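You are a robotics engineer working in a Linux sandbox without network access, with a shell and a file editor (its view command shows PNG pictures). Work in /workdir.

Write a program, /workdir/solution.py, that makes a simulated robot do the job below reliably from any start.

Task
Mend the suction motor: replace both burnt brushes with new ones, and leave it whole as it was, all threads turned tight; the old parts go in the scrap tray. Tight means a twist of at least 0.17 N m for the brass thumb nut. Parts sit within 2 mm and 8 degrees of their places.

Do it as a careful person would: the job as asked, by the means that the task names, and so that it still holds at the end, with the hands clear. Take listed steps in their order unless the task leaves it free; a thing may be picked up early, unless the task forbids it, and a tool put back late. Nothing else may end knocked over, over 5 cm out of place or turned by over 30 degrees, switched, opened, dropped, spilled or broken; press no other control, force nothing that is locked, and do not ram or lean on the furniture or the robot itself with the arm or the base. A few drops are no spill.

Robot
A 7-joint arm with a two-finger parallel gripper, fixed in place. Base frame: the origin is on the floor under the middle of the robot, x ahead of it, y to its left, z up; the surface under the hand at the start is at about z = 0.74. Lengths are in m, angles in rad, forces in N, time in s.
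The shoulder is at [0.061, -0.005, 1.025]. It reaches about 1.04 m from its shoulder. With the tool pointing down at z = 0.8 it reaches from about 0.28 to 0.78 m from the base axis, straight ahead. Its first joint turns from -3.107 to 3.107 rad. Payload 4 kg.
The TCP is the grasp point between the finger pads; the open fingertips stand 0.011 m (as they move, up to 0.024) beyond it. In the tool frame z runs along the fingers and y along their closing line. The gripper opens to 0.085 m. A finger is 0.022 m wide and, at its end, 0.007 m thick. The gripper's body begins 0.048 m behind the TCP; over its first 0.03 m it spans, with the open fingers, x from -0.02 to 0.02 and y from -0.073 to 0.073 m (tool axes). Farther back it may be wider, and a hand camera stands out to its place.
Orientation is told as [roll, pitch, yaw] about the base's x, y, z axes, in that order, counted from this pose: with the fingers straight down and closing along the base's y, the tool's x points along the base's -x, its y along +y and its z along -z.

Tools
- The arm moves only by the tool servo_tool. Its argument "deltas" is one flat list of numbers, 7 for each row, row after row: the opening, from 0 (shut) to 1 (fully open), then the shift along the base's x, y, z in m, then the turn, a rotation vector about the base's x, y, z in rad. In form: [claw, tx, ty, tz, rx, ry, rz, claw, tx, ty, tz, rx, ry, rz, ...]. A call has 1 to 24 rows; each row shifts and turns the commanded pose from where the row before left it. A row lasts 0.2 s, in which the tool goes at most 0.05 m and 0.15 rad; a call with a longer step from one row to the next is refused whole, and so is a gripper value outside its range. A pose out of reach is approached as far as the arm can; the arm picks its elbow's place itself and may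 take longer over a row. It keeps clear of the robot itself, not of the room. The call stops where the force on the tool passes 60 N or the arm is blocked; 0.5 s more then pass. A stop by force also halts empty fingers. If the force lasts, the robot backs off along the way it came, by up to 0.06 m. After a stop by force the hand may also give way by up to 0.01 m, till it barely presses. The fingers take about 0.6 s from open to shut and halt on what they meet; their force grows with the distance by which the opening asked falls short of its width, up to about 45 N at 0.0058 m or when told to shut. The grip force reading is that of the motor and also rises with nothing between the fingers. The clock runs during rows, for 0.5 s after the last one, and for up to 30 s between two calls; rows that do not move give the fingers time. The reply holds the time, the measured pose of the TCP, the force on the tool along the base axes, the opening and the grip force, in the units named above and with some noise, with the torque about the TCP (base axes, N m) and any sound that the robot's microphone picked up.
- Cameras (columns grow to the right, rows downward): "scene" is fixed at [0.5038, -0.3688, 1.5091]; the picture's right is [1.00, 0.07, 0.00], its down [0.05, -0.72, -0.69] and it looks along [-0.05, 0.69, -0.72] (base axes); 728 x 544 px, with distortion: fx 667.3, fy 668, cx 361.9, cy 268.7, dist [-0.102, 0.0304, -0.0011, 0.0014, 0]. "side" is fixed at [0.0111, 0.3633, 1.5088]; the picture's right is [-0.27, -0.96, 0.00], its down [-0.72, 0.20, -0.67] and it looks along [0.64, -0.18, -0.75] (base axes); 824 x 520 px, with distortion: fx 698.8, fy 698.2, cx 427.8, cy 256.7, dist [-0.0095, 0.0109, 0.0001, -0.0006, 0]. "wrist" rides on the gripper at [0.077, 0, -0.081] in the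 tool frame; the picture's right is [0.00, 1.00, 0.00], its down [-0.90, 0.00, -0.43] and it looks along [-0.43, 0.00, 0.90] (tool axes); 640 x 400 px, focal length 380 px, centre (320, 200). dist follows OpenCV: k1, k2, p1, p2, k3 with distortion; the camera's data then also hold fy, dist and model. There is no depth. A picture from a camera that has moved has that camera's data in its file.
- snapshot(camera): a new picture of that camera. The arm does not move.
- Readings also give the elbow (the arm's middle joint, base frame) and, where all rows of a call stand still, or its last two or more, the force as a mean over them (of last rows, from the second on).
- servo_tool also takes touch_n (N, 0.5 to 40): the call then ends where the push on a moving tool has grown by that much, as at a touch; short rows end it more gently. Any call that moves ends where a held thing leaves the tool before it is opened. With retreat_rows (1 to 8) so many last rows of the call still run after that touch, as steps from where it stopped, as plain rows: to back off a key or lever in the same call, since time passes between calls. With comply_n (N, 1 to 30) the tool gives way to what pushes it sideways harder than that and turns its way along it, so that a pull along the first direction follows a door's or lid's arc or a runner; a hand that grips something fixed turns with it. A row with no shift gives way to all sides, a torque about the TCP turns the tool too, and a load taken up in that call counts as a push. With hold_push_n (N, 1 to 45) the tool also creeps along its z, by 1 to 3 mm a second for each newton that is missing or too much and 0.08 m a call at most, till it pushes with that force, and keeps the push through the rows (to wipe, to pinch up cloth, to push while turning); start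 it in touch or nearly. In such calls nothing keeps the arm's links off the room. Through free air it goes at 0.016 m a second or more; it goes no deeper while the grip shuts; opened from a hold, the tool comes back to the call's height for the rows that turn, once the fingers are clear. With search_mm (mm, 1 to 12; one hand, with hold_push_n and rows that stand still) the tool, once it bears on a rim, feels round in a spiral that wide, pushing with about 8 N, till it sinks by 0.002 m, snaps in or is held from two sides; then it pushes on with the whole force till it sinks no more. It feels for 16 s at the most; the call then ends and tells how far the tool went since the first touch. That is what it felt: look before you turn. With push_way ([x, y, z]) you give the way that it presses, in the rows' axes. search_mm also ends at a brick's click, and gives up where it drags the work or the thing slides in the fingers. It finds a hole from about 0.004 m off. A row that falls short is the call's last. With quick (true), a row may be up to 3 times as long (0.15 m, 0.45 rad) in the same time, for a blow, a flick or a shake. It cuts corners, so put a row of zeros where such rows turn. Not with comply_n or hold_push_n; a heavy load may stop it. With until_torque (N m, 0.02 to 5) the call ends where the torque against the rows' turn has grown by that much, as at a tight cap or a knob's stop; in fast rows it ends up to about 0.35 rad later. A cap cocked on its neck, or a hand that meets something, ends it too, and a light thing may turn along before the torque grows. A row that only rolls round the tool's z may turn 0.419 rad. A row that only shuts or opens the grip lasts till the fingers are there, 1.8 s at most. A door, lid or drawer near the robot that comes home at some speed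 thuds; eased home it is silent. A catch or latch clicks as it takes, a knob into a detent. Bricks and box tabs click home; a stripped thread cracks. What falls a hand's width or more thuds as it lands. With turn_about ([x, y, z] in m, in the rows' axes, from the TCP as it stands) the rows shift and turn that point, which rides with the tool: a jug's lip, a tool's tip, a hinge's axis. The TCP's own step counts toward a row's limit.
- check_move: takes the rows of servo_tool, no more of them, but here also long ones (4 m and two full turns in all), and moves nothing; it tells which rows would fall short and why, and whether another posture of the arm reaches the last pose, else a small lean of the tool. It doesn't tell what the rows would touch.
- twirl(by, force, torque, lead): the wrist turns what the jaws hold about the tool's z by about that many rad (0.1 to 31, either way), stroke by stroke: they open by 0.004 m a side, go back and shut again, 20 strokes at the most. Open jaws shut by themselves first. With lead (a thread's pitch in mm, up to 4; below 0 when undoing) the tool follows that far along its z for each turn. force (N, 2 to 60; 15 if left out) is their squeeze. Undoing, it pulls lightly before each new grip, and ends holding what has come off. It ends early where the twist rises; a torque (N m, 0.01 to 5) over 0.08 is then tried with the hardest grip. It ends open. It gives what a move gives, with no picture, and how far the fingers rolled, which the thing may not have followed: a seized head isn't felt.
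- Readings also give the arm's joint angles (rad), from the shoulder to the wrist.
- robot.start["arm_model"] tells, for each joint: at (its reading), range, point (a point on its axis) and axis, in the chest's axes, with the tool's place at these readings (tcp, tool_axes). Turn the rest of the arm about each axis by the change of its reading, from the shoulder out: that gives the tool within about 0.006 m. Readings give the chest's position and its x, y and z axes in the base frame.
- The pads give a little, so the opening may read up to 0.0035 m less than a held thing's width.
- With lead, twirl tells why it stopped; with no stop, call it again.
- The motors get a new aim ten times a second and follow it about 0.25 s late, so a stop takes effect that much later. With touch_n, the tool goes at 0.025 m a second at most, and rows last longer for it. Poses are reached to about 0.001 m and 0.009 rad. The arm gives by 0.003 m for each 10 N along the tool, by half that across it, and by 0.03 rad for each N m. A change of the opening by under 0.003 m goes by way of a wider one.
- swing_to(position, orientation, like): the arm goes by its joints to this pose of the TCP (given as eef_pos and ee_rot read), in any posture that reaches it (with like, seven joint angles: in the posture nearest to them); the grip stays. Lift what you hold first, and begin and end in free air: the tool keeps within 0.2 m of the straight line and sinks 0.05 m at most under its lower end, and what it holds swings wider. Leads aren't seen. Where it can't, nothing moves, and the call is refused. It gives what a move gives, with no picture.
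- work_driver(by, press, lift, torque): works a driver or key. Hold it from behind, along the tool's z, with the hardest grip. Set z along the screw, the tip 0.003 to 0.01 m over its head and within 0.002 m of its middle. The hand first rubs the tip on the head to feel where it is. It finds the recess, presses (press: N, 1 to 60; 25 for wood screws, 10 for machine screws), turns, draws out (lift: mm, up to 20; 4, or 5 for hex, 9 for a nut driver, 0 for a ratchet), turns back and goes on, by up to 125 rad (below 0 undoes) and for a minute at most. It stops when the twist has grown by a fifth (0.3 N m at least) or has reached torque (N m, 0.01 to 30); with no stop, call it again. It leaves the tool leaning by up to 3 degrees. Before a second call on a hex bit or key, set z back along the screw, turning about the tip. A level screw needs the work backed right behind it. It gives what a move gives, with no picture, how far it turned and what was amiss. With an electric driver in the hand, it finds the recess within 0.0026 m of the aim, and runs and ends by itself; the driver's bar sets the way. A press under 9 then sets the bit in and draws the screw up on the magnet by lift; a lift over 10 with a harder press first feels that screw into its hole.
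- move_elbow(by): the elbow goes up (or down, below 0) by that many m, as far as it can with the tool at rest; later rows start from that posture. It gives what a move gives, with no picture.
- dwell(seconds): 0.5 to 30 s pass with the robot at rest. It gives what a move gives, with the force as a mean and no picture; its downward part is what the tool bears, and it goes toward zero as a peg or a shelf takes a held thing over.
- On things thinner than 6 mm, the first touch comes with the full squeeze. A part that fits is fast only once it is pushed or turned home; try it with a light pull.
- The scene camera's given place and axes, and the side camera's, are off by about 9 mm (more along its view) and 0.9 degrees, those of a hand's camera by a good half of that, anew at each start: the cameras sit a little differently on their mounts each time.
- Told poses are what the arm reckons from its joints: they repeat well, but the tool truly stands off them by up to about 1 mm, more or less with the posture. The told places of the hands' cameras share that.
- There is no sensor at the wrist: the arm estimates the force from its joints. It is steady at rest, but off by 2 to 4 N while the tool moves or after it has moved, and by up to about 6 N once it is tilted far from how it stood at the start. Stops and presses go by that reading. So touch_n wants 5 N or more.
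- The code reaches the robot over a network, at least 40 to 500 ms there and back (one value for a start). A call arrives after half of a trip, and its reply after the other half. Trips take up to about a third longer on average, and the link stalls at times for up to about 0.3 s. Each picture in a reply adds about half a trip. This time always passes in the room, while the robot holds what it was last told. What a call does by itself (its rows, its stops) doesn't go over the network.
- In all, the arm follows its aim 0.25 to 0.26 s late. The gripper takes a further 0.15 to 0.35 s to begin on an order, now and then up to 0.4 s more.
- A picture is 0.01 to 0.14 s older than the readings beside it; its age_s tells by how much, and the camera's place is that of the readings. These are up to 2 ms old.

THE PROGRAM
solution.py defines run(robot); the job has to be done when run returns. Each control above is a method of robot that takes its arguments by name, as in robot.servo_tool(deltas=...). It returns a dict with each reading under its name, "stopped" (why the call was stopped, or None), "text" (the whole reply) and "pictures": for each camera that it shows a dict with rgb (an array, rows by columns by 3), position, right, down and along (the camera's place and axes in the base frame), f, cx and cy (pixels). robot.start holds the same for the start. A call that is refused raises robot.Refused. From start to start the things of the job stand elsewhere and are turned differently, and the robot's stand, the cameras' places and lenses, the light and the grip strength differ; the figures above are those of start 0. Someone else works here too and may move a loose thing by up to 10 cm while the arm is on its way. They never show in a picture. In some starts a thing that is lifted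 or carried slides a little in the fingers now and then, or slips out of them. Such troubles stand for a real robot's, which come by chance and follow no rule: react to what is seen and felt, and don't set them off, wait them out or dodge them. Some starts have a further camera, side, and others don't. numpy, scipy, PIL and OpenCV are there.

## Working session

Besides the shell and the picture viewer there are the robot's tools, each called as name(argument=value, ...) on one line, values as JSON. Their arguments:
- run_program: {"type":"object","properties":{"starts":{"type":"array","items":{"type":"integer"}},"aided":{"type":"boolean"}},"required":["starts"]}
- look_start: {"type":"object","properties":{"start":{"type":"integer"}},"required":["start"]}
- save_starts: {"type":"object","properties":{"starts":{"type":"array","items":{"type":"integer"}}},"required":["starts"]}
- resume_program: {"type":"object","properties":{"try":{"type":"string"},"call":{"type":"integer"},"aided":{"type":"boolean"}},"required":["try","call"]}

Start 0 reads:
t: 0.0
eef_pos: [0.3688, 0.2155, 1.0933]
ee_rot: [-0.002, 0.002, 0.0]
wrist_force: [0.0, 0.0, 0.0]
ft_torque: [0.0, 0.0, 0.0]
grip_width: 0.0853
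finger_force: 0.1
joint angles: [0.237, 0.182, -0.45, 1.525, 0.08, 1.456, 2.45]
elbow: [0.1329, 0.0111, 1.4389]
chest position: [0.0001, 0.0001, 1.0247]
chest axes: [[1.0, 0.0002, 0.0], [-0.0002, 1.0, 0.0], [0.0, 0.0, 1.0]]
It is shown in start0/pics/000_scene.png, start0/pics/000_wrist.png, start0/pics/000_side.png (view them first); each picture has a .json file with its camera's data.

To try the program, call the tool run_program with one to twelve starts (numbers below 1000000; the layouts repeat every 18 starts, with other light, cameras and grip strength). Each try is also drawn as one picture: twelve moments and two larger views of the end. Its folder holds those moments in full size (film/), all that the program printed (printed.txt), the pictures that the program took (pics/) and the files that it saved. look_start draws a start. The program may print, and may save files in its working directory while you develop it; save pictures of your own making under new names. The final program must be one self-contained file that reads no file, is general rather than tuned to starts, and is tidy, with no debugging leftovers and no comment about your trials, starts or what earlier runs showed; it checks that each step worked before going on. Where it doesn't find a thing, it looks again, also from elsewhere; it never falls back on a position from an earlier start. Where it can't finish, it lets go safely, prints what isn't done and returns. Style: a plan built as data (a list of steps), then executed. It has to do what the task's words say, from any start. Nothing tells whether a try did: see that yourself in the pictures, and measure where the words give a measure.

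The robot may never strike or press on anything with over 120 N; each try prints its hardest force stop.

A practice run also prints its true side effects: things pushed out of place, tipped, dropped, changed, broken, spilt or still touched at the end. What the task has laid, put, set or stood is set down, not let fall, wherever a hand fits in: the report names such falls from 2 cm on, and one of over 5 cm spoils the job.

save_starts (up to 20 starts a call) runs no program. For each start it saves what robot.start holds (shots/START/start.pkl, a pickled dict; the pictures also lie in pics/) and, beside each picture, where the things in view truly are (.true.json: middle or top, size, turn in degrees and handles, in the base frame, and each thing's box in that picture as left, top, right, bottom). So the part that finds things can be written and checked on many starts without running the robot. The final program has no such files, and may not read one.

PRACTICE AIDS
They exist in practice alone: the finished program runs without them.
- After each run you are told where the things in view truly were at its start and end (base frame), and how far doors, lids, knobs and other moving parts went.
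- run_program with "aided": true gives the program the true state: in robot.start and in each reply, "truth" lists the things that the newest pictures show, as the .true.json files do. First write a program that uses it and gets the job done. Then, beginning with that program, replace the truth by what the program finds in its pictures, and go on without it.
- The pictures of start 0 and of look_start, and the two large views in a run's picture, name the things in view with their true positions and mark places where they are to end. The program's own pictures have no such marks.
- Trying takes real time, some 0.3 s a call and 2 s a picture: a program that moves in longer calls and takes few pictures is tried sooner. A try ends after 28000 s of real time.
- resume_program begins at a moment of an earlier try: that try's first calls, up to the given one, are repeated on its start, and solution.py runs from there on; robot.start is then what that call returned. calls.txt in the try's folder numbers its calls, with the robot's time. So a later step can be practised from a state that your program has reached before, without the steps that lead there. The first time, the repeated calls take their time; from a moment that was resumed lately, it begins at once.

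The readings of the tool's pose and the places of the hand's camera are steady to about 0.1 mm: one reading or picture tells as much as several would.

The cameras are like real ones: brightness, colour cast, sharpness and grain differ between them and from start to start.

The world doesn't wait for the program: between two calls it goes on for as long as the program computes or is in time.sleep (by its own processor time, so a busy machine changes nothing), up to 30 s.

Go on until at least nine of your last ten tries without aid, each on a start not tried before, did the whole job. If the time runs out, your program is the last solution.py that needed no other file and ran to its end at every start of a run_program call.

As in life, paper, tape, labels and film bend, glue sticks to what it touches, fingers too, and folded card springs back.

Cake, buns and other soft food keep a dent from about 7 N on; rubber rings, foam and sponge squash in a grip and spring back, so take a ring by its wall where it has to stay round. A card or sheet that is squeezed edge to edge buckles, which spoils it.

```bash
cd /workdir; ls -laR . | head -50; cat start0/pics/*.json; nproc; free -g; python3 -V
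```

```text
.:
total 16
drwxr-xr-x  4 agent agent 4096 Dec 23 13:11 .
drwxr-xr-x 22 root  root  4096 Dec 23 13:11 ..
drwxr-xr-x  2 agent agent 4096 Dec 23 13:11 pics
drwxr-xr-x  3 agent agent 4096 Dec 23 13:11 start0

./pics:
total 8
drwxr-xr-x 2 agent agent 4096 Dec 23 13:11 .
drwxr-xr-x 4 agent agent 4096 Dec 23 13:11 ..

./start0:
total 12
drwxr-xr-x 3 agent agent 4096 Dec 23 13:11 .
drwxr-xr-x 4 agent agent 4096 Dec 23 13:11 ..
drwxr-xr-x 2 agent agent 4096 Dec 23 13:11 pics

./start0/pics:
total 1676
drwxr-xr-x 2 agent agent   4096 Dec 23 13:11 .
drwxr-xr-x 3 agent agent   4096 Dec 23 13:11 ..
-rw-r--r-- 1 agent agent    276 Jan  1  1970 000_scene.json
-rw-r--r-- 1 agent agent 646845 Jan  1  1970 000_scene.png
-rw-r--r-- 1 agent agent    276 Jan  1  1970 000_side.json
-rw-r--r-- 1 agent agent 644604 Jan  1  1970 000_side.png
-rw-r--r-- 1 agent agent    196 Jan  1  1970 000_wrist.json
-rw-r--r-- 1 agent agent 397658 Jan  1  1970 000_wrist.png
{"position": [0.5038, -0.3688, 1.5091], "right": [0.9978, 0.0668, 0.0], "down": [0.0482, -0.7196, -0.6927], "along": [-0.0463, 0.6911, -0.7212], "f": 667.3, "cx": 361.9, "cy": 268.7, "fy": 668.0, "dist": [-0.102, 0.0304, -0.0011, 0.0014, 0], "model": "radial", "age_s": 0.099}{"position": [0.0111, 0.3633, 1.5088], "right": [-0.2745, -0.9616, 0.0], "down": [-0.7168, 0.2046, -0.6666], "along": [0.641, -0.183, -0.7454], "f": 698.8, "cx": 427.8, "cy": 256.7, "fy": 698.2, "dist": [-0.0095, 0.0109, 0.0001, -0.0006, 0], "model": "radial", "age_s": 0.092}{"position": [0.2928, 0.2158, 1.1764], "right": [-0.0002, 1.0, -0.0023], "down": [0.9036, 0.0011, 0.4284], "along": [0.4284, -0.002, -0.9036], "f": 379.9, "cx": 320.0, "cy": 200.0, "age_s": 0.108}2
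               total        used        free      shared  buff/cache   available
Mem:               3           0           3           0           0           3
Swap:              0           0           0
Python 3.13.15
```

View /workdir/start0/pics/000_scene.png

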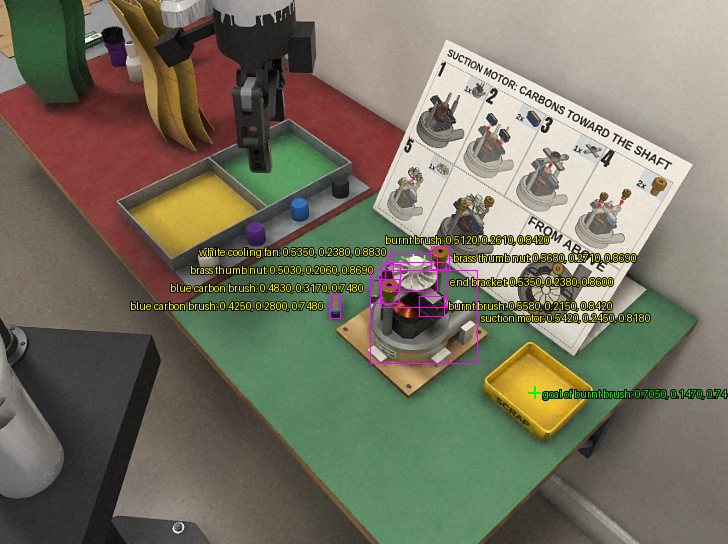

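View /workdir/start0/pics/000_wrist.png

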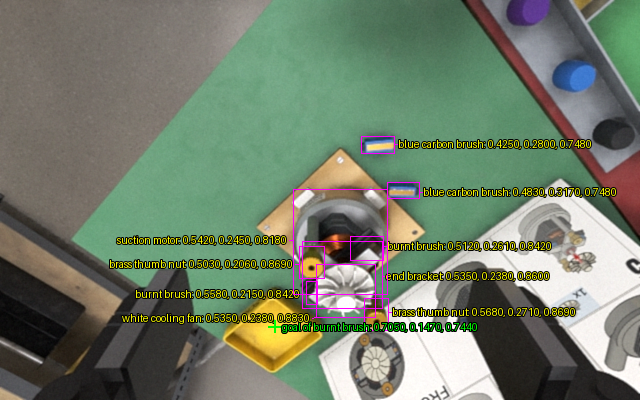

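View /workdir/start0/pics/000_side.png

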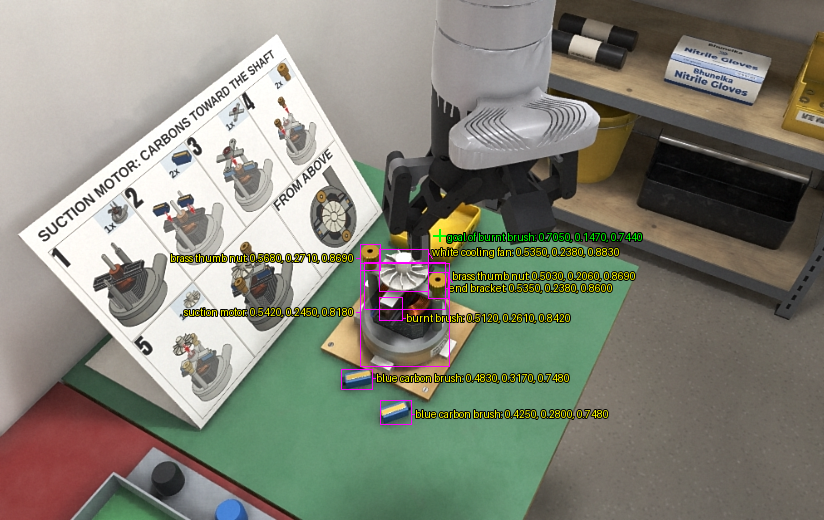

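save_starts(starts=[0,1,2,3,4,5,6,7,8,9,10,11,12,13,14,15,16,17])

```text
shots/0: start.pkl, pics/000_scene.true.json, pics/000_wrist.true.json, pics/000_side.true.json
shots/1: start.pkl, pics/000_scene.true.json, pics/000_wrist.true.json, pics/000_side.true.json
shots/2: start.pkl, pics/000_scene.true.json, pics/000_wrist.true.json, pics/000_side.true.json
shots/3: start.pkl, pics/000_scene.true.json, pics/000_wrist.true.json, pics/000_side.true.json
shots/4: start.pkl, pics/000_scene.true.json, pics/000_wrist.true.json, pics/000_side.true.json
shots/5: start.pkl, pics/000_scene.true.json, pics/000_wrist.true.json, pics/000_side.true.json
shots/6: start.pkl, pics/000_scene.true.json, pics/000_wrist.true.json, pics/000_side.true.json
shots/7: start.pkl, pics/000_scene.true.json, pics/000_wrist.true.json, pics/000_side.true.json
shots/8: start.pkl, pics/000_scene.true.json, pics/000_wrist.true.json, pics/000_side.true.json
shots/9: start.pkl, pics/000_scene.true.json, pics/000_wrist.true.json, pics/000_side.true.json
shots/10: start.pkl, pics/000_scene.true.json, pics/000_wrist.true.json, pics/000_side.true.json
shots/11: start.pkl, pics/000_scene.true.json, pics/000_wrist.true.json, pics/000_side.true.json
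shots/12: start.pkl, pics/000_scene.true.json, pics/000_wrist.true.json, pics/000_side.true.json
shots/13: start.pkl, pics/000_scene.true.json, pics/000_wrist.true.json, pics/000_side.true.json
shots/14: start.pkl, pics/000_scene.true.json, pics/000_wrist.true.json, pics/000_side.true.json
shots/15: start.pkl, pics/000_scene.true.json, pics/000_wrist.true.json, pics/000_side.true.json
shots/16: start.pkl, pics/000_scene.true.json, pics/000_wrist.true.json, pics/000_side.true.json
shots/17: start.pkl, pics/000_scene.true.json, pics/000_wrist.true.json, pics/000_side.true.json
```

```bash
cd /workdir; ls shots/0 shots/0/pics; cat shots/0/pics/000_scene.true.json; echo; python3 -c "
import pickle
d=pickle.load(open('shots/0/start.pkl','rb'))
for k,v in d.items():
    if k=='pictures':
        for c,p in v.items(): print(c,{a:(b.shape if a=='rgb' else b) for a,b in p.items()})
    else: print(k,repr(v))
"; pip list 2>/dev/null; which gcc g++ cc
```

```text
shots/0:
pics
start.pkl

shots/0/pics:
000_scene.json
000_scene.png
000_scene.true.json
000_side.json
000_side.png
000_side.true.json
000_wrist.json
000_wrist.png
000_wrist.true.json
{"time_s": 0.0, "things": [{"name": "blue carbon brush", "centre": [0.425, 0.28, 0.748], "size": [0.036, 0.014, 0.016], "yaw": 95.0, "tilt": 0, "foot_top_z": [0.74, 0.756], "box": [330, 294, 340, 318]}, {"name": "blue carbon brush", "centre": [0.483, 0.317, 0.748], "size": [0.036, 0.014, 0.016], "yaw": -92.0, "tilt": 0, "foot_top_z": [0.74, 0.756], "box": [370, 279, 381, 303]}, {"name": "end bracket", "centre": [0.535, 0.238, 0.86], "size": [0.086, 0.111, 0.019], "yaw": -45.0, "tilt": 0, "foot_top_z": [0.851, 0.87], "box": [381, 262, 446, 307]}, {"name": "brass thumb nut", "centre": [0.568, 0.271, 0.869], "size": [0.023, 0.023, 0.027], "yaw":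 -45.0, "tilt": 0, "foot_top_z": [0.856, 0.883], "box": [431, 246, 449, 269]}, {"name": "brass thumb nut", "centre": [0.503, 0.206, 0.869], "size": [0.023, 0.023, 0.027], "yaw": -45.0, "tilt": 0, "foot_top_z": [0.856, 0.883], "box": [380, 279, 399, 303]}, {"name": "white cooling fan", "centre": [0.535, 0.238, 0.883], "size": [0.058, 0.055, 0.025], "yaw": -45.0, "tilt": 0, "foot_top_z": [0.871, 0.896], "box": [393, 253, 437, 291]}, {"name": "burnt brush", "centre": [0.558, 0.215, 0.842], "size": [0.033, 0.014, 0.016], "yaw": -45.0, "tilt": 0, "foot_top_z": [0.834, 0.85], "box": [419, 296, 444, 316]}, {"name": "burnt brush", "centre": [0.512, 0.261, 0.842], "size": [0.033, 0.014, 0.016], "yaw": 135.0, "tilt": 0, "foot_top_z": [0.834, 0.85], "box": [385, 264, 400, 286]}, {"name": "scrap", "top": [0.705, 0.147, 0.744], "size": [0.104, 0.094], "yaw": -45.0}, {"name": "suction motor", "centre": [0.542, 0.245, 0.818], "size": [0.114, 0.133, 0.138], "yaw": -45.0, "tilt": 0, "foot_top_z": [0.749, 0.887], "box": [370, 270, 477, 363]}]}
stopped None
text 't: 0.0\neef_pos: [0.3688, 0.2155, 1.0933]\nee_rot: [-0.002, 0.002, 0.0]\nwrist_force: [0.0, 0.0, 0.0]\nft_torque: [0.0, 0.0, 0.0]\ngrip_width: 0.0853\nfinger_force: 0.1\njoint angles: [0.237, 0.182, -0.45, 1.525, 0.08, 1.456, 2.45]\nelbow: [0.1329, 0.0111, 1.4389]\nchest position: [0.0001, 0.0001, 1.0247]\nchest axes: [[1.0, 0.0002, 0.0], [-0.0002, 1.0, 0.0], [0.0, 0.0, 1.0]]'
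t 0.0
eef_pos [0.3688, 0.2155, 1.0933]
ee_rot [-0.002, 0.002, 0.0]
wrist_force [0.0, 0.0, 0.0]
ft_torque [0.0, 0.0, 0.0]
grip_width 0.0853
finger_force 0.1
joint angles [0.237, 0.182, -0.45, 1.525, 0.08, 1.456, 2.45]
elbow [0.1329, 0.0111, 1.4389]
chest position [0.0001, 0.0001, 1.0247]
chest axes [[1.0, 0.0002, 0.0], [-0.0002, 1.0, 0.0], [0.0, 0.0, 1.0]]
scene {'position': array([ 0.5038, -0.3688,  1.5091]), 'right': array([0.9978, 0.0668, 0.    ]), 'down': array([ 0.0482, -0.7196, -0.6927]), 'along': array([-0.0463,  0.6911, -0.7212]), 'f': 667.3, 'cx': 361.9, 'cy': 268.7, 'fy': 668.0, 'dist': array([-0.102 ,  0.0304, -0.0011,  0.0014,  0.    ]), 'model': 'radial', 'age_s': 0.099, 'rgb': (544, 728, 3)}
wrist {'position': array([0.2928, 0.2158, 1.1764]), 'right': array([-2.0e-04,  1.0e+00, -2.3e-03]), 'down': array([0.9036, 0.0011, 0.4284]), 'along': array([ 0.4284, -0.002 , -0.9036]), 'f': 379.9, 'cx': 320.0, 'cy': 200.0, 'age_s': 0.108, 'rgb': (400, 640, 3)}
side {'position': array([0.0111, 0.3633, 1.5088]), 'right': array([-0.2745, -0.9616,  0.    ]), 'down': array([-0.7168,  0.2046, -0.6666]), 'along': array([ 0.641 , -0.183 , -0.7454]), 'f': 698.8, 'cx': 427.8, 'cy': 256.7, 'fy': 698.2, 'dist': array([-0.0095,  0.0109,  0.0001, -0.0006,  0.    ]), 'model': 'radial', 'age_s': 0.092, 'rgb': (520, 824, 3)}
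arm_model {'at': [0.23771, 0.18186, -0.45082, 1.52472, 0.08011, 1.45491, 2.45027], 'range': [[-3.05433, 3.05433], [-2.19911, 2.19911], [-3.05433, 3.05433], [0.03491, 2.53073], [-3.05433, 3.05433], [-2.04204, 2.04204], [-3.05433, 3.05433]], 'point': [[0.06, 0.0, -0.1284], [0.0613, -0.0052, 0.0], [0.0998, -0.0025, 0.2069], [0.1327, 0.0114, 0.4143], [0.2882, 0.1484, 0.3903], [0.3691, 0.2156, 0.3779], [0.3688, 0.2155, 0.2105]], 'axis': [[0.0, 0.0, 1.0], [-0.2356, 0.9719, 0.0], [-0.1758, -0.0426, -0.9835], [-0.6285, 0.7738, 0.0788], [-0.765, -0.6333, 0.1174], [-0.6378, 0.7702, -0.0007], [0.0009, 0.0017, 1.0]], 'slides': [False, False, False, False, False, False, False], 'tcp': [0.3687, 0.2152, 0.0684], 'tool_axes': [[-1.0, -0.0003, 0.0009], [-0.0003, 1.0, -0.0017], [-0.0009, -0.0017, -1.0]]}which: no gcc in (/usr/local/sbin:/usr/local/bin:/usr/sbin:/usr/bin:/sbin:/bin)
which: no g++ in (/usr/local/sbin:/usr/local/bin:/usr/sbin:/usr/bin:/sbin:/bin)
which: no cc in (/usr/local/sbin:/usr/local/bin:/usr/sbin:/usr/bin:/sbin:/bin)
```

```bash
cd /workdir; python3 -c "
import json,pickle
import numpy, scipy, cv2, PIL
print(numpy.__version__, scipy.__version__, cv2.__version__, PIL.__version__)
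for s in range(18):
    d=pickle.load(open(f'shots/{s}/start.pkl','rb'))
    print('---',s,d['eef_pos'],d['ee_rot'],d['chest position'],list(d['pictures']), d['pictures']['scene']['position'], d['pictures']['scene']['rgb'].shape, d['pictures']['wrist']['f'], d['joint angles'])
    T=json.load(open(f'shots/{s}/pics/000_scene.true.json'))['things']
    for t in T:
        print('   ',t['name'],t.get('centre',t.get('top')),t['size'],t['yaw'],t.get('tilt'),t.get('foot_top_z'))
"; ls $(python3 -c "import numpy,os;print(os.path.dirname(os.path.dirname(numpy.__file__)))")
```

```text
2.3.5 1.16.1 4.12.0 12.3.0
--- 0 [0.3688, 0.2155, 1.0933] [-0.002, 0.002, 0.0] [0.0001, 0.0001, 1.0247] ['scene', 'wrist', 'side'] [ 0.5038 -0.3688  1.5091] (544, 728, 3) 379.9 [0.237, 0.182, -0.45, 1.525, 0.08, 1.456, 2.45]
    blue carbon brush [0.425, 0.28, 0.748] [0.036, 0.014, 0.016] 95.0 0 [0.74, 0.756]
    blue carbon brush [0.483, 0.317, 0.748] [0.036, 0.014, 0.016] -92.0 0 [0.74, 0.756]
    end bracket [0.535, 0.238, 0.86] [0.086, 0.111, 0.019] -45.0 0 [0.851, 0.87]
    brass thumb nut [0.568, 0.271, 0.869] [0.023, 0.023, 0.027] -45.0 0 [0.856, 0.883]
    brass thumb nut [0.503, 0.206, 0.869] [0.023, 0.023, 0.027] -45.0 0 [0.856, 0.883]
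    white cooling fan [0.535, 0.238, 0.883] [0.058, 0.055, 0.025] -45.0 0 [0.871, 0.896]
    burnt brush [0.558, 0.215, 0.842] [0.033, 0.014, 0.016] -45.0 0 [0.834, 0.85]
    burnt brush [0.512, 0.261, 0.842] [0.033, 0.014, 0.016] 135.0 0 [0.834, 0.85]
    scrap [0.705, 0.147, 0.744] [0.104, 0.094] -45.0 None None
    suction motor [0.542, 0.245, 0.818] [0.114, 0.133, 0.138] -45.0 0 [0.749, 0.887]
--- 1 [0.4232, 0.1205, 1.1304] [-0.002, -0.002, 0.0] [0.0, 0.0001, 1.0247] ['scene', 'wrist', 'side'] [ 0.5317 -0.236   1.5157] (544, 728, 3) 379.9 [-0.225, 0.222, -0.705, 1.391, 0.145, 1.58, 2.676]
    blue carbon brush [0.429, 0.473, 0.748] [0.036, 0.014, 0.016] -146.0 0 [0.74, 0.756]
    blue carbon brush [0.405, 0.391, 0.748] [0.036, 0.014, 0.016] 6.0 0 [0.74, 0.756]
    end bracket [0.465, 0.309, 0.86] [0.086, 0.111, 0.019] -45.0 0 [0.851, 0.87]
    brass thumb nut [0.497, 0.342, 0.869] [0.023, 0.023, 0.027] -45.0 0 [0.856, 0.883]
    brass thumb nut [0.432, 0.277, 0.869] [0.023, 0.023, 0.027] -45.0 0 [0.856, 0.883]
    white cooling fan [0.465, 0.309, 0.883] [0.058, 0.055, 0.025] -45.0 0 [0.871, 0.896]
    burnt brush [0.488, 0.286, 0.842] [0.033, 0.014, 0.016] -45.0 0 [0.834, 0.85]
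    burnt brush [0.441, 0.332, 0.842] [0.033, 0.014, 0.016] 135.0 0 [0.834, 0.85]
    scrap [0.634, 0.217, 0.744] [0.104, 0.094] -45.0 None None
    suction motor [0.471, 0.316, 0.818] [0.114, 0.133, 0.138] -45.0 0 [0.749, 0.887]
    scrap tray [0.634, 0.217, 0.754] [0.11, 0.1, 0.028] -45.0 0 [0.74, 0.768]
--- 2 [0.2848, -0.2454, 1.1202] [0.002, 0.002, 0.002] [0.0, -0.0001, 1.0248] ['scene', 'wrist', 'side'] [0.27   0.2592 1.5392] (544, 728, 3) 379.9 [-0.806, 0.045, 0.028, 1.574, -0.002, 1.524, -2.306]
    blue carbon brush [0.581, 0.022, 0.748] [0.036, 0.014, 0.016] 44.0 0 [0.74, 0.756]
    blue carbon brush [0.445, -0.014, 0.748] [0.036, 0.014, 0.016] 112.0 0 [0.74, 0.756]
    end bracket [0.497, -0.16, 0.86] [0.086, 0.111, 0.019] -90.0 0 [0.851, 0.87]
    brass thumb nut [0.543, -0.16, 0.869] [0.023, 0.023, 0.027] -90.0 0 [0.856, 0.883]
    brass thumb nut [0.451, -0.16, 0.869] [0.023, 0.023, 0.027] -90.0 0 [0.856, 0.883]
    white cooling fan [0.497, -0.16, 0.883] [0.058, 0.055, 0.025] -90.0 0 [0.871, 0.896]
    burnt brush [0.497, -0.193, 0.842] [0.033, 0.014, 0.016] -90.0 0 [0.834, 0.85]
    burnt brush [0.497, -0.127, 0.842] [0.033, 0.014, 0.016] 90.0 0 [0.834, 0.85]
    scrap [0.552, -0.345, 0.744] [0.104, 0.094] -90.0 None None
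    suction motor [0.507, -0.16, 0.818] [0.114, 0.133, 0.138] -90.0 0 [0.749, 0.887]
--- 3 [0.0864, 0.3656, 1.1417] [0.0, 0.0, 0.002] [-0.0001, -0.0, 1.0249] ['scene', 'wrist', 'side'] [ 0.5925 -0.4511  1.8305] (544, 728, 3) 379.9 [1.478, 0.126, -0.019, 1.417, 0.003, 1.599, 1.644]
    blue carbon brush [0.623, 0.441, 0.748] [0.036, 0.014, 0.016] 158.0 0 [0.74, 0.756]
    blue carbon brush [0.426, 0.579, 0.748] [0.036, 0.014, 0.016] 80.0 0 [0.74, 0.756]
    end bracket [0.535, 0.38, 0.86] [0.086, 0.111, 0.019] -45.0 0 [0.851, 0.87]
    brass thumb nut [0.568, 0.412, 0.869] [0.023, 0.023, 0.027] -45.0 0 [0.856, 0.883]
    brass thumb nut [0.503, 0.347, 0.869] [0.023, 0.023, 0.027] -45.0 0 [0.856, 0.883]
    white cooling fan [0.535, 0.38, 0.883] [0.058, 0.055, 0.025] -45.0 0 [0.871, 0.896]
    burnt brush [0.558, 0.357, 0.842] [0.033, 0.014, 0.016] -45.0 0 [0.834, 0.85]
    burnt brush [0.512, 0.403, 0.842] [0.033, 0.014, 0.016] 135.0 0 [0.834, 0.85]
    scrap [0.705, 0.288, 0.744] [0.104, 0.094] -45.0 None None
--- 4 [0.0296, 0.375, 1.086] [0.0, 0.0, 0.0] [-0.0001, -0.0001, 1.0248] ['scene', 'wrist', 'side'] [0.5852 0.0693 1.4678] (544, 728, 3) 379.9 [1.639, 0.155, -0.01, 1.559, 0.002, 1.426, 1.492]
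    blue carbon brush [0.093, 0.549, 0.748] [0.036, 0.014, 0.016] 12.0 0 [0.74, 0.756]
    blue carbon brush [0.118, 0.378, 0.748] [0.036, 0.014, 0.016] -66.0 0 [0.74, 0.756]
    end bracket [0.21, 0.497, 0.86] [0.086, 0.111, 0.019] 0.0 0 [0.851, 0.87]
    brass thumb nut [0.21, 0.543, 0.869] [0.023, 0.023, 0.027] 0.0 0 [0.856, 0.883]
    brass thumb nut [0.21, 0.451, 0.869] [0.023, 0.023, 0.027] 0.0 0 [0.856, 0.883]
    white cooling fan [0.21, 0.497, 0.883] [0.058, 0.055, 0.025] 0.0 0 [0.871, 0.896]
    burnt brush [0.243, 0.497, 0.842] [0.033, 0.014, 0.016] 0.0 0 [0.834, 0.85]
    burnt brush [0.178, 0.497, 0.842] [0.033, 0.014, 0.016] 180.0 0 [0.834, 0.85]
    scrap [0.395, 0.552, 0.744] [0.104, 0.094] 0.0 None None
    suction motor [0.21, 0.506, 0.818] [0.114, 0.133, 0.138] 0.0 0 [0.749, 0.887]
    valet caddy [-0.19, 0.492, 0.756] [0.236, 0.369, 0.032] 0.0 0 [0.74, 0.772]
--- 5 [0.3722, 0.0563, 1.1323] [0.004, 0.0, -0.009] [0.0001, -0.0001, 1.0246] ['scene', 'wrist', 'side'] [-0.1513  0.4942  1.4   ] (544, 728, 3) 379.9 [-1.026, 0.424, -1.745, 1.552, 0.417, 1.658, 2.436]
    blue carbon brush [0.399, 0.329, 0.748] [0.036, 0.014, 0.016] 176.0 0 [0.74, 0.756]
    blue carbon brush [0.444, 0.56, 0.748] [0.036, 0.014, 0.016] -68.0 0 [0.74, 0.756]
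    end bracket [0.535, 0.38, 0.86] [0.086, 0.111, 0.019] -45.0 0 [0.851, 0.87]
    brass thumb nut [0.568, 0.412, 0.869] [0.023, 0.023, 0.027] -45.0 0 [0.856, 0.883]
    brass thumb nut [0.503, 0.347, 0.869] [0.023, 0.023, 0.027] -45.0 0 [0.856, 0.883]
    white cooling fan [0.535, 0.38, 0.883] [0.058, 0.055, 0.025] -45.0 0 [0.871, 0.896]
    burnt brush [0.558, 0.357, 0.842] [0.033, 0.014, 0.016] -45.0 0 [0.834, 0.85]
    burnt brush [0.512, 0.403, 0.842] [0.033, 0.014, 0.016] 135.0 0 [0.834, 0.85]
    scrap [0.705, 0.288, 0.744] [0.104, 0.094] -45.0 None None
--- 6 [0.3646, 0.0916, 1.1432] [0.0, 0.0, 0.0] [0.0001, 0.0001, 1.025] ['scene', 'wrist', 'side'] [ 0.5129 -0.4387  1.5099] (544, 728, 3) 379.9 [2.068, -0.37, 1.307, 1.566, 0.358, 1.672, 2.402]
    blue carbon brush [0.402, 0.2, 0.748] [0.036, 0.014, 0.016] -103.0 0 [0.74, 0.756]
    blue carbon brush [0.442, 0.284, 0.748] [0.036, 0.014, 0.016] -105.0 0 [0.74, 0.756]
    end bracket [0.571, 0.274, 0.86] [0.086, 0.111, 0.019] -45.0 0 [0.851, 0.87]
    brass thumb nut [0.603, 0.306, 0.869] [0.023, 0.023, 0.027] -45.0 0 [0.856, 0.883]
    brass thumb nut [0.538, 0.241, 0.869] [0.023, 0.023, 0.027] -45.0 0 [0.856, 0.883]
    white cooling fan [0.571, 0.274, 0.883] [0.058, 0.055, 0.025] -45.0 0 [0.871, 0.896]
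    burnt brush [0.594, 0.251, 0.842] [0.033, 0.014, 0.016] -45.0 0 [0.834, 0.85]
    burnt brush [0.548, 0.297, 0.842] [0.033, 0.014, 0.016] 135.0 0 [0.834, 0.85]
    scrap [0.74, 0.182, 0.744] [0.104, 0.094] -45.0 None None
--- 7 [0.384, 0.2529, 1.0702] [0.0, 0.0, 0.0] [0.0, 0.0, 1.0247] ['scene', 'wrist', 'side'] [ 0.6688 -0.4691  1.3118] (544, 728, 3) 379.9 [0.428, 0.26, -0.307, 1.491, 0.079, 1.401, 2.402]
    blue carbon brush [0.562, 0.138, 0.748] [0.036, 0.014, 0.016] -17.0 0 [0.74, 0.756]
    blue carbon brush [0.392, 0.362, 0.748] [0.036, 0.014, 0.016] -14.0 0 [0.74, 0.756]
    end bracket [0.606, 0.309, 0.86] [0.086, 0.111, 0.019] -45.0 0 [0.851, 0.87]
    brass thumb nut [0.638, 0.342, 0.869] [0.023, 0.023, 0.027] -45.0 0 [0.856, 0.883]
    brass thumb nut [0.573, 0.277, 0.869] [0.023, 0.023, 0.027] -45.0 0 [0.856, 0.883]
    white cooling fan [0.606, 0.309, 0.883] [0.058, 0.055, 0.025] -45.0 0 [0.871, 0.896]
    burnt brush [0.629, 0.286, 0.842] [0.033, 0.014, 0.016] -45.0 0 [0.834, 0.85]
    burnt brush [0.583, 0.332, 0.842] [0.033, 0.014, 0.016] 135.0 0 [0.834, 0.85]
    scrap [0.776, 0.217, 0.744] [0.104, 0.094] -45.0 None None
    suction motor [0.613, 0.316, 0.818] [0.114, 0.133, 0.138] -45.0 0 [0.749, 0.887]
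--- 8 [0.4166, 0.1949, 1.0691] [0.0, 0.0, 0.0] [-0.0, -0.0001, 1.0248] ['scene', 'wrist', 'side'] [ 0.6175 -0.3586  1.3897] (544, 728, 3) 379.9 [-0.042, 0.312, -0.74, 1.497, 0.211, 1.414, 2.435]
    blue carbon brush [0.356, 0.383, 0.748] [0.036, 0.014, 0.016] 115.0 0 [0.74, 0.756]
    blue carbon brush [0.342, 0.164, 0.748] [0.036, 0.014, 0.016] 57.0 0 [0.74, 0.756]
    end bracket [0.465, 0.309, 0.86] [0.086, 0.111, 0.019] -45.0 0 [0.851, 0.87]
    brass thumb nut [0.497, 0.342, 0.869] [0.023, 0.023, 0.027] -45.0 0 [0.856, 0.883]
    brass thumb nut [0.432, 0.277, 0.869] [0.023, 0.023, 0.027] -45.0 0 [0.856, 0.883]
    white cooling fan [0.465, 0.309, 0.883] [0.058, 0.055, 0.025] -45.0 0 [0.871, 0.896]
    burnt brush [0.488, 0.286, 0.842] [0.033, 0.014, 0.016] -45.0 0 [0.834, 0.85]
    burnt brush [0.441, 0.332, 0.842] [0.033, 0.014, 0.016] 135.0 0 [0.834, 0.85]
    scrap [0.634, 0.217, 0.744] [0.104, 0.094] -45.0 None None
    suction motor [0.471, 0.316, 0.818] [0.114, 0.133, 0.138] -45.0 0 [0.749, 0.887]
    scrap tray [0.634, 0.217, 0.754] [0.11, 0.1, 0.028] -45.0 0 [0.74, 0.768]
    motor leaflet [0.607, 0.491, 0.873] [0.42, 0.193, 0.265] -46.0 0 [0.74, 1.005]
--- 9 [0.2621, 0.3779, 1.0672] [0.0, 0.0, 0.0] [-0.0002, -0.0001, 1.0248] ['scene', 'wrist', 'side'] [-0.3731  0.4384  1.6416] (544, 728, 3) 379.9 [1.042, 0.286, -0.047, 1.45, 0.014, 1.405, 2.053]
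    blue carbon brush [0.436, 0.327, 0.748] [0.036, 0.014, 0.016] 17.0 0 [0.74, 0.756]
    blue carbon brush [0.58, 0.149, 0.748] [0.036, 0.014, 0.016] 27.0 0 [0.74, 0.756]
    end bracket [0.535, 0.238, 0.86] [0.086, 0.111, 0.019] -45.0 0 [0.851, 0.87]
    brass thumb nut [0.568, 0.271, 0.869] [0.023, 0.023, 0.027] -45.0 0 [0.856, 0.883]
    brass thumb nut [0.503, 0.206, 0.869] [0.023, 0.023, 0.027] -45.0 0 [0.856, 0.883]
    white cooling fan [0.535, 0.238, 0.883] [0.058, 0.055, 0.025] -45.0 0 [0.871, 0.896]
    burnt brush [0.558, 0.215, 0.842] [0.033, 0.014, 0.016] -45.0 0 [0.834, 0.85]
    burnt brush [0.512, 0.261, 0.842] [0.033, 0.014, 0.016] 135.0 0 [0.834, 0.85]
    scrap [0.705, 0.146, 0.744] [0.104, 0.094] -45.0 None None
    valet caddy [0.249, 0.518, 0.756] [0.236, 0.369, 0.032] -45.0 0 [0.74, 0.772]
    suction motor [0.542, 0.245, 0.818] [0.114, 0.133, 0.138] -45.0 0 [0.749, 0.887]
--- 10 [0.4381, 0.3214, 1.0558] [0.0, 0.0, 0.0] [0.0, 0.0, 1.0248] ['scene', 'wrist', 'side'] [ 0.586  -0.3424  1.4761] (544, 728, 3) 379.9 [0.679, 0.454, -0.037, 1.237, 0.016, 1.45, 2.428]
    blue carbon brush [0.428, 0.398, 0.748] [0.036, 0.014, 0.016] -100.0 0 [0.74, 0.756]
    blue carbon brush [0.566, 0.395, 0.748] [0.036, 0.014, 0.016] -44.0 0 [0.74, 0.756]
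    end bracket [0.606, 0.238, 0.86] [0.086, 0.111, 0.019] -45.0 0 [0.851, 0.87]
    brass thumb nut [0.638, 0.271, 0.869] [0.023, 0.023, 0.027] -45.0 0 [0.856, 0.883]
    brass thumb nut [0.573, 0.206, 0.869] [0.023, 0.023, 0.027] -45.0 0 [0.856, 0.883]
    white cooling fan [0.606, 0.238, 0.883] [0.058, 0.055, 0.025] -45.0 0 [0.871, 0.896]
    burnt brush [0.629, 0.215, 0.842] [0.033, 0.014, 0.016] -45.0 0 [0.834, 0.85]
    burnt brush [0.583, 0.261, 0.842] [0.033, 0.014, 0.016] 135.0 0 [0.834, 0.85]
    scrap [0.776, 0.147, 0.744] [0.104, 0.094] -45.0 None None
    suction motor [0.613, 0.245, 0.818] [0.114, 0.133, 0.138] -45.0 0 [0.749, 0.887]
    valet caddy [0.32, 0.518, 0.756] [0.236, 0.369, 0.032] -45.0 0 [0.74, 0.772]
    motor leaflet [0.776, 0.389, 0.873] [0.42, 0.193, 0.265] -44.0 0 [0.74, 1.005]
--- 11 [0.4594, 0.0272, 1.0928] [0.0, 0.0, 0.002] [-0.0002, 0.0001, 1.025] ['scene', 'wrist', 'side'] [ 0.0889 -0.493   1.5085] (544, 728, 3) 379.9 [-0.716, 0.421, -1.189, 1.445, 0.389, 1.534, 2.69]
    blue carbon brush [0.563, 0.117, 0.748] [0.036, 0.014, 0.016] 68.0 0 [0.74, 0.756]
    blue carbon brush [0.376, -0.137, 0.748] [0.036, 0.014, 0.016] 81.0 0 [0.74, 0.756]
    end bracket [0.497, -0.11, 0.86] [0.086, 0.111, 0.019] -90.0 0 [0.851, 0.87]
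    brass thumb nut [0.543, -0.11, 0.869] [0.023, 0.023, 0.027] -90.0 0 [0.856, 0.883]
    brass thumb nut [0.451, -0.11, 0.869] [0.023, 0.023, 0.027] -90.0 0 [0.856, 0.883]
    white cooling fan [0.497, -0.11, 0.883] [0.058, 0.055, 0.025] -90.0 0 [0.871, 0.896]
    burnt brush [0.497, -0.143, 0.842] [0.033, 0.014, 0.016] -90.0 0 [0.834, 0.85]
    burnt brush [0.497, -0.078, 0.842] [0.033, 0.014, 0.016] 90.0 0 [0.834, 0.85]
    scrap [0.552, -0.295, 0.744] [0.104, 0.094] -90.0 None None
    suction motor [0.506, -0.11, 0.818] [0.114, 0.133, 0.138] -90.0 0 [0.749, 0.887]
    motor leaflet [0.724, -0.082, 0.873] [0.42, 0.193, 0.265] -92.0 0 [0.74, 1.005]
    valet caddy [0.492, 0.29, 0.756] [0.236, 0.369, 0.032] -90.0 0 [0.74, 0.772]
--- 12 [0.4528, -0.0811, 1.133] [0.0, 0.0, 0.0] [0.0002, 0.0001, 1.0247] ['scene', 'wrist', 'side'] [ 0.6363 -0.7858  1.4825] (544, 728, 3) 379.9 [0.267, 0.222, 0.627, 1.361, -0.129, 1.599, -2.796]
    blue carbon brush [0.473, 0.387, 0.748] [0.036, 0.014, 0.016] -114.0 0 [0.74, 0.756]
    blue carbon brush [0.305, 0.307, 0.748] [0.036, 0.014, 0.016] 172.0 0 [0.74, 0.756]
    end bracket [0.571, 0.274, 0.86] [0.086, 0.111, 0.019] -45.0 0 [0.851, 0.87]
    brass thumb nut [0.603, 0.306, 0.869] [0.023, 0.023, 0.027] -45.0 0 [0.856, 0.883]
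    brass thumb nut [0.538, 0.241, 0.869] [0.023, 0.023, 0.027] -45.0 0 [0.856, 0.883]
    white cooling fan [0.571, 0.274, 0.883] [0.058, 0.055, 0.025] -45.0 0 [0.871, 0.896]
    burnt brush [0.594, 0.251, 0.842] [0.033, 0.014, 0.016] -45.0 0 [0.834, 0.85]
    burnt brush [0.548, 0.297, 0.842] [0.033, 0.014, 0.016] 135.0 0 [0.834, 0.85]
    scrap [0.74, 0.182, 0.744] [0.104, 0.094] -45.0 None None
--- 13 [0.1457, 0.436, 1.0338] [0.0, 0.0, 0.0] [0.0, -0.0001, 1.0248] ['scene', 'wrist', 'side'] [ 0.4744 -0.5254  1.7192] (544, 728, 3) 379.9 [1.375, 0.339, 0.003, 1.484, -0.002, 1.318, 1.77]
    blue carbon brush [0.311, 0.427, 0.748] [0.036, 0.014, 0.016] 116.0 0 [0.74, 0.756]
    blue carbon brush [0.443, 0.18, 0.748] [0.036, 0.014, 0.016] -82.0 0 [0.74, 0.756]
    end bracket [0.465, 0.309, 0.86] [0.086, 0.111, 0.019] -45.0 0 [0.851, 0.87]
    brass thumb nut [0.497, 0.342, 0.869] [0.023, 0.023, 0.027] -45.0 0 [0.856, 0.883]
    brass thumb nut [0.432, 0.277, 0.869] [0.023, 0.023, 0.027] -45.0 0 [0.856, 0.883]
    white cooling fan [0.465, 0.309, 0.883] [0.058, 0.055, 0.025] -45.0 0 [0.871, 0.896]
    burnt brush [0.488, 0.286, 0.842] [0.033, 0.014, 0.016] -45.0 0 [0.834, 0.85]
    burnt brush [0.441, 0.332, 0.842] [0.033, 0.014, 0.016] 135.0 0 [0.834, 0.85]
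    scrap [0.634, 0.217, 0.744] [0.104, 0.094] -45.0 None None
    valet caddy [0.178, 0.588, 0.756] [0.236, 0.369, 0.032] -45.0 0 [0.74, 0.772]
    suction motor [0.471, 0.316, 0.818] [0.114, 0.133, 0.138] -45.0 0 [0.749, 0.887]
--- 14 [0.2077, 0.3135, 1.1251] [0.0, 0.0, 0.0] [0.0, -0.0001, 1.0248] ['scene', 'wrist', 'side'] [ 0.6106 -0.3588  1.3895] (544, 728, 3) 379.9 [1.126, 0.077, 0.0, 1.524, 0.0, 1.541, 2.016]
    blue carbon brush [0.57, 0.485, 0.748] [0.036, 0.014, 0.016] 28.0 0 [0.74, 0.756]
    blue carbon brush [0.569, 0.417, 0.748] [0.036, 0.014, 0.016] 153.0 0 [0.74, 0.756]
    end bracket [0.641, 0.344, 0.86] [0.086, 0.111, 0.019] -45.0 0 [0.851, 0.87]
    brass thumb nut [0.674, 0.377, 0.869] [0.023, 0.023, 0.027] -45.0 0 [0.856, 0.883]
    brass thumb nut [0.609, 0.312, 0.869] [0.023, 0.023, 0.027] -45.0 0 [0.856, 0.883]
    white cooling fan [0.641, 0.344, 0.883] [0.058, 0.055, 0.025] -45.0 0 [0.871, 0.896]
    burnt brush [0.664, 0.321, 0.842] [0.033, 0.014, 0.016] -45.0 0 [0.834, 0.85]
    burnt brush [0.618, 0.368, 0.842] [0.033, 0.014, 0.016] 135.0 0 [0.834, 0.85]
    scrap [0.718, 0.241, 0.744] [0.104, 0.094] -134.0 None None
--- 15 [0.4651, 0.2817, 1.0661] [0.002, -0.002, -0.002] [-0.0002, -0.0001, 1.0248] ['scene', 'wrist', 'side'] [ 0.6639 -0.1678  1.4768] (544, 728, 3) 379.9 [0.452, 0.457, -0.258, 1.216, 0.113, 1.48, 2.443]
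    blue carbon brush [0.492, 0.505, 0.748] [0.036, 0.014, 0.016] -58.0 0 [0.74, 0.756]
    blue carbon brush [0.384, 0.487, 0.748] [0.036, 0.014, 0.016] -134.0 0 [0.74, 0.756]
    end bracket [0.571, 0.415, 0.86] [0.086, 0.111, 0.019] -45.0 0 [0.851, 0.87]
    brass thumb nut [0.603, 0.448, 0.869] [0.023, 0.023, 0.027] -45.0 0 [0.856, 0.883]
    brass thumb nut [0.538, 0.383, 0.869] [0.023, 0.023, 0.027] -45.0 0 [0.856, 0.883]
    white cooling fan [0.571, 0.415, 0.883] [0.058, 0.055, 0.025] -45.0 0 [0.871, 0.896]
    burnt brush [0.594, 0.392, 0.842] [0.033, 0.014, 0.016] -45.0 0 [0.834, 0.85]
    burnt brush [0.547, 0.438, 0.842] [0.033, 0.014, 0.016] 135.0 0 [0.834, 0.85]
    scrap [0.74, 0.323, 0.744] [0.104, 0.094] -45.0 None None
    suction motor [0.577, 0.422, 0.818] [0.114, 0.133, 0.138] -45.0 0 [0.749, 0.887]
    scrap tray [0.74, 0.323, 0.754] [0.11, 0.1, 0.028] -45.0 0 [0.74, 0.768]
--- 16 [0.3351, 0.2815, 1.0941] [0.001, -0.001, -0.002] [-0.0001, -0.0001, 1.0249] ['scene', 'wrist', 'side'] [-0.0241  0.4486  1.3809] (544, 728, 3) 379.9 [0.798, 0.192, 0.007, 1.487, -0.002, 1.461, 2.347]
    blue carbon brush [0.566, 0.503, 0.748] [0.036, 0.014, 0.016] 141.0 0 [0.74, 0.756]
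    blue carbon brush [0.469, 0.311, 0.748] [0.036, 0.014, 0.016] -147.0 0 [0.74, 0.756]
    end bracket [0.571, 0.344, 0.86] [0.086, 0.111, 0.019] -45.0 0 [0.851, 0.87]
    brass thumb nut [0.603, 0.377, 0.869] [0.023, 0.023, 0.027] -45.0 0 [0.856, 0.883]
    brass thumb nut [0.538, 0.312, 0.869] [0.023, 0.023, 0.027] -45.0 0 [0.856, 0.883]
    white cooling fan [0.571, 0.344, 0.883] [0.058, 0.055, 0.025] -45.0 0 [0.871, 0.896]
    burnt brush [0.594, 0.321, 0.842] [0.033, 0.014, 0.016] -45.0 0 [0.834, 0.85]
    burnt brush [0.548, 0.368, 0.842] [0.033, 0.014, 0.016] 135.0 0 [0.834, 0.85]
    scrap [0.74, 0.253, 0.744] [0.104, 0.094] -45.0 None None
    suction motor [0.577, 0.351, 0.818] [0.114, 0.133, 0.138] -45.0 0 [0.749, 0.887]
--- 17 [0.3602, 0.1082, 1.1435] [0.0, 0.0, 0.003] [0.0001, -0.0001, 1.0248] ['scene', 'wrist', 'side'] [-0.1809  0.3575  1.4489] (544, 728, 3) 379.9 [2.061, -0.295, 1.353, 1.562, 0.288, 1.642, 2.449]
    blue carbon brush [0.507, 0.151, 0.748] [0.036, 0.014, 0.016] -121.0 0 [0.74, 0.756]
    blue carbon brush [0.564, 0.451, 0.748] [0.036, 0.014, 0.016] -49.0 0 [0.74, 0.756]
    end bracket [0.5, 0.344, 0.86] [0.086, 0.111, 0.019] -45.0 0 [0.851, 0.87]
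    brass thumb nut [0.532, 0.377, 0.869] [0.023, 0.023, 0.027] -45.0 0 [0.856, 0.883]
    brass thumb nut [0.467, 0.312, 0.869] [0.023, 0.023, 0.027] -45.0 0 [0.856, 0.883]
    white cooling fan [0.5, 0.344, 0.883] [0.058, 0.055, 0.025] -45.0 0 [0.871, 0.896]
    burnt brush [0.523, 0.321, 0.842] [0.033, 0.014, 0.016] -45.0 0 [0.834, 0.85]
    burnt brush [0.477, 0.367, 0.842] [0.033, 0.014, 0.016] 135.0 0 [0.834, 0.85]
    scrap [0.67, 0.252, 0.744] [0.104, 0.094] -45.0 None None
OpenGL
PIL
__pycache__
absl
absl_py-2.2.2.dist-info
etils
etils-1.12.0.dist-info
fsspec
fsspec-2024.12.0.dist-info
glfw
glfw-2.10.0.dist-info
importlib_resources
importlib_resources-6.4.4.dist-info
mujoco
mujoco-3.10.0.dist-info
mujoco.libs
numpy
numpy-2.3.5.dist-info
numpy.libs
pillow-12.3.0.dist-info
pillow.libs
pyopengl-3.1.10.dist-info
scipy
scipy-1.16.1.dist-info
scipy.libs
typing_extensions-4.15.0.dist-info
typing_extensions.py
zipp
zipp-3.21.0.dist-info
```

```bash
cd /workdir; mkdir -p dev; python3 -c "
import cv2, numpy as np
for cam,(w,h) in (('scene',(640,480)),('wrist',(640,400))):
  for k in range(2):
    ims=[cv2.resize(cv2.imread(f'shots/{s}/pics/000_{cam}.png'),(w,h),interpolation=cv2.INTER_AREA) for s in range(9*k,9*k+9)]
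    for i,im in enumerate(ims): cv2.putText(im,str(9*k+i),(10,30),0,1,(0,0,255),2)
    cv2.imwrite(f'dev/all_{cam}{k}.jpg',np.vstack([np.hstack(ims[i:i+3]) for i in (0,3,6)]))
"
```

```text
(no output)
```

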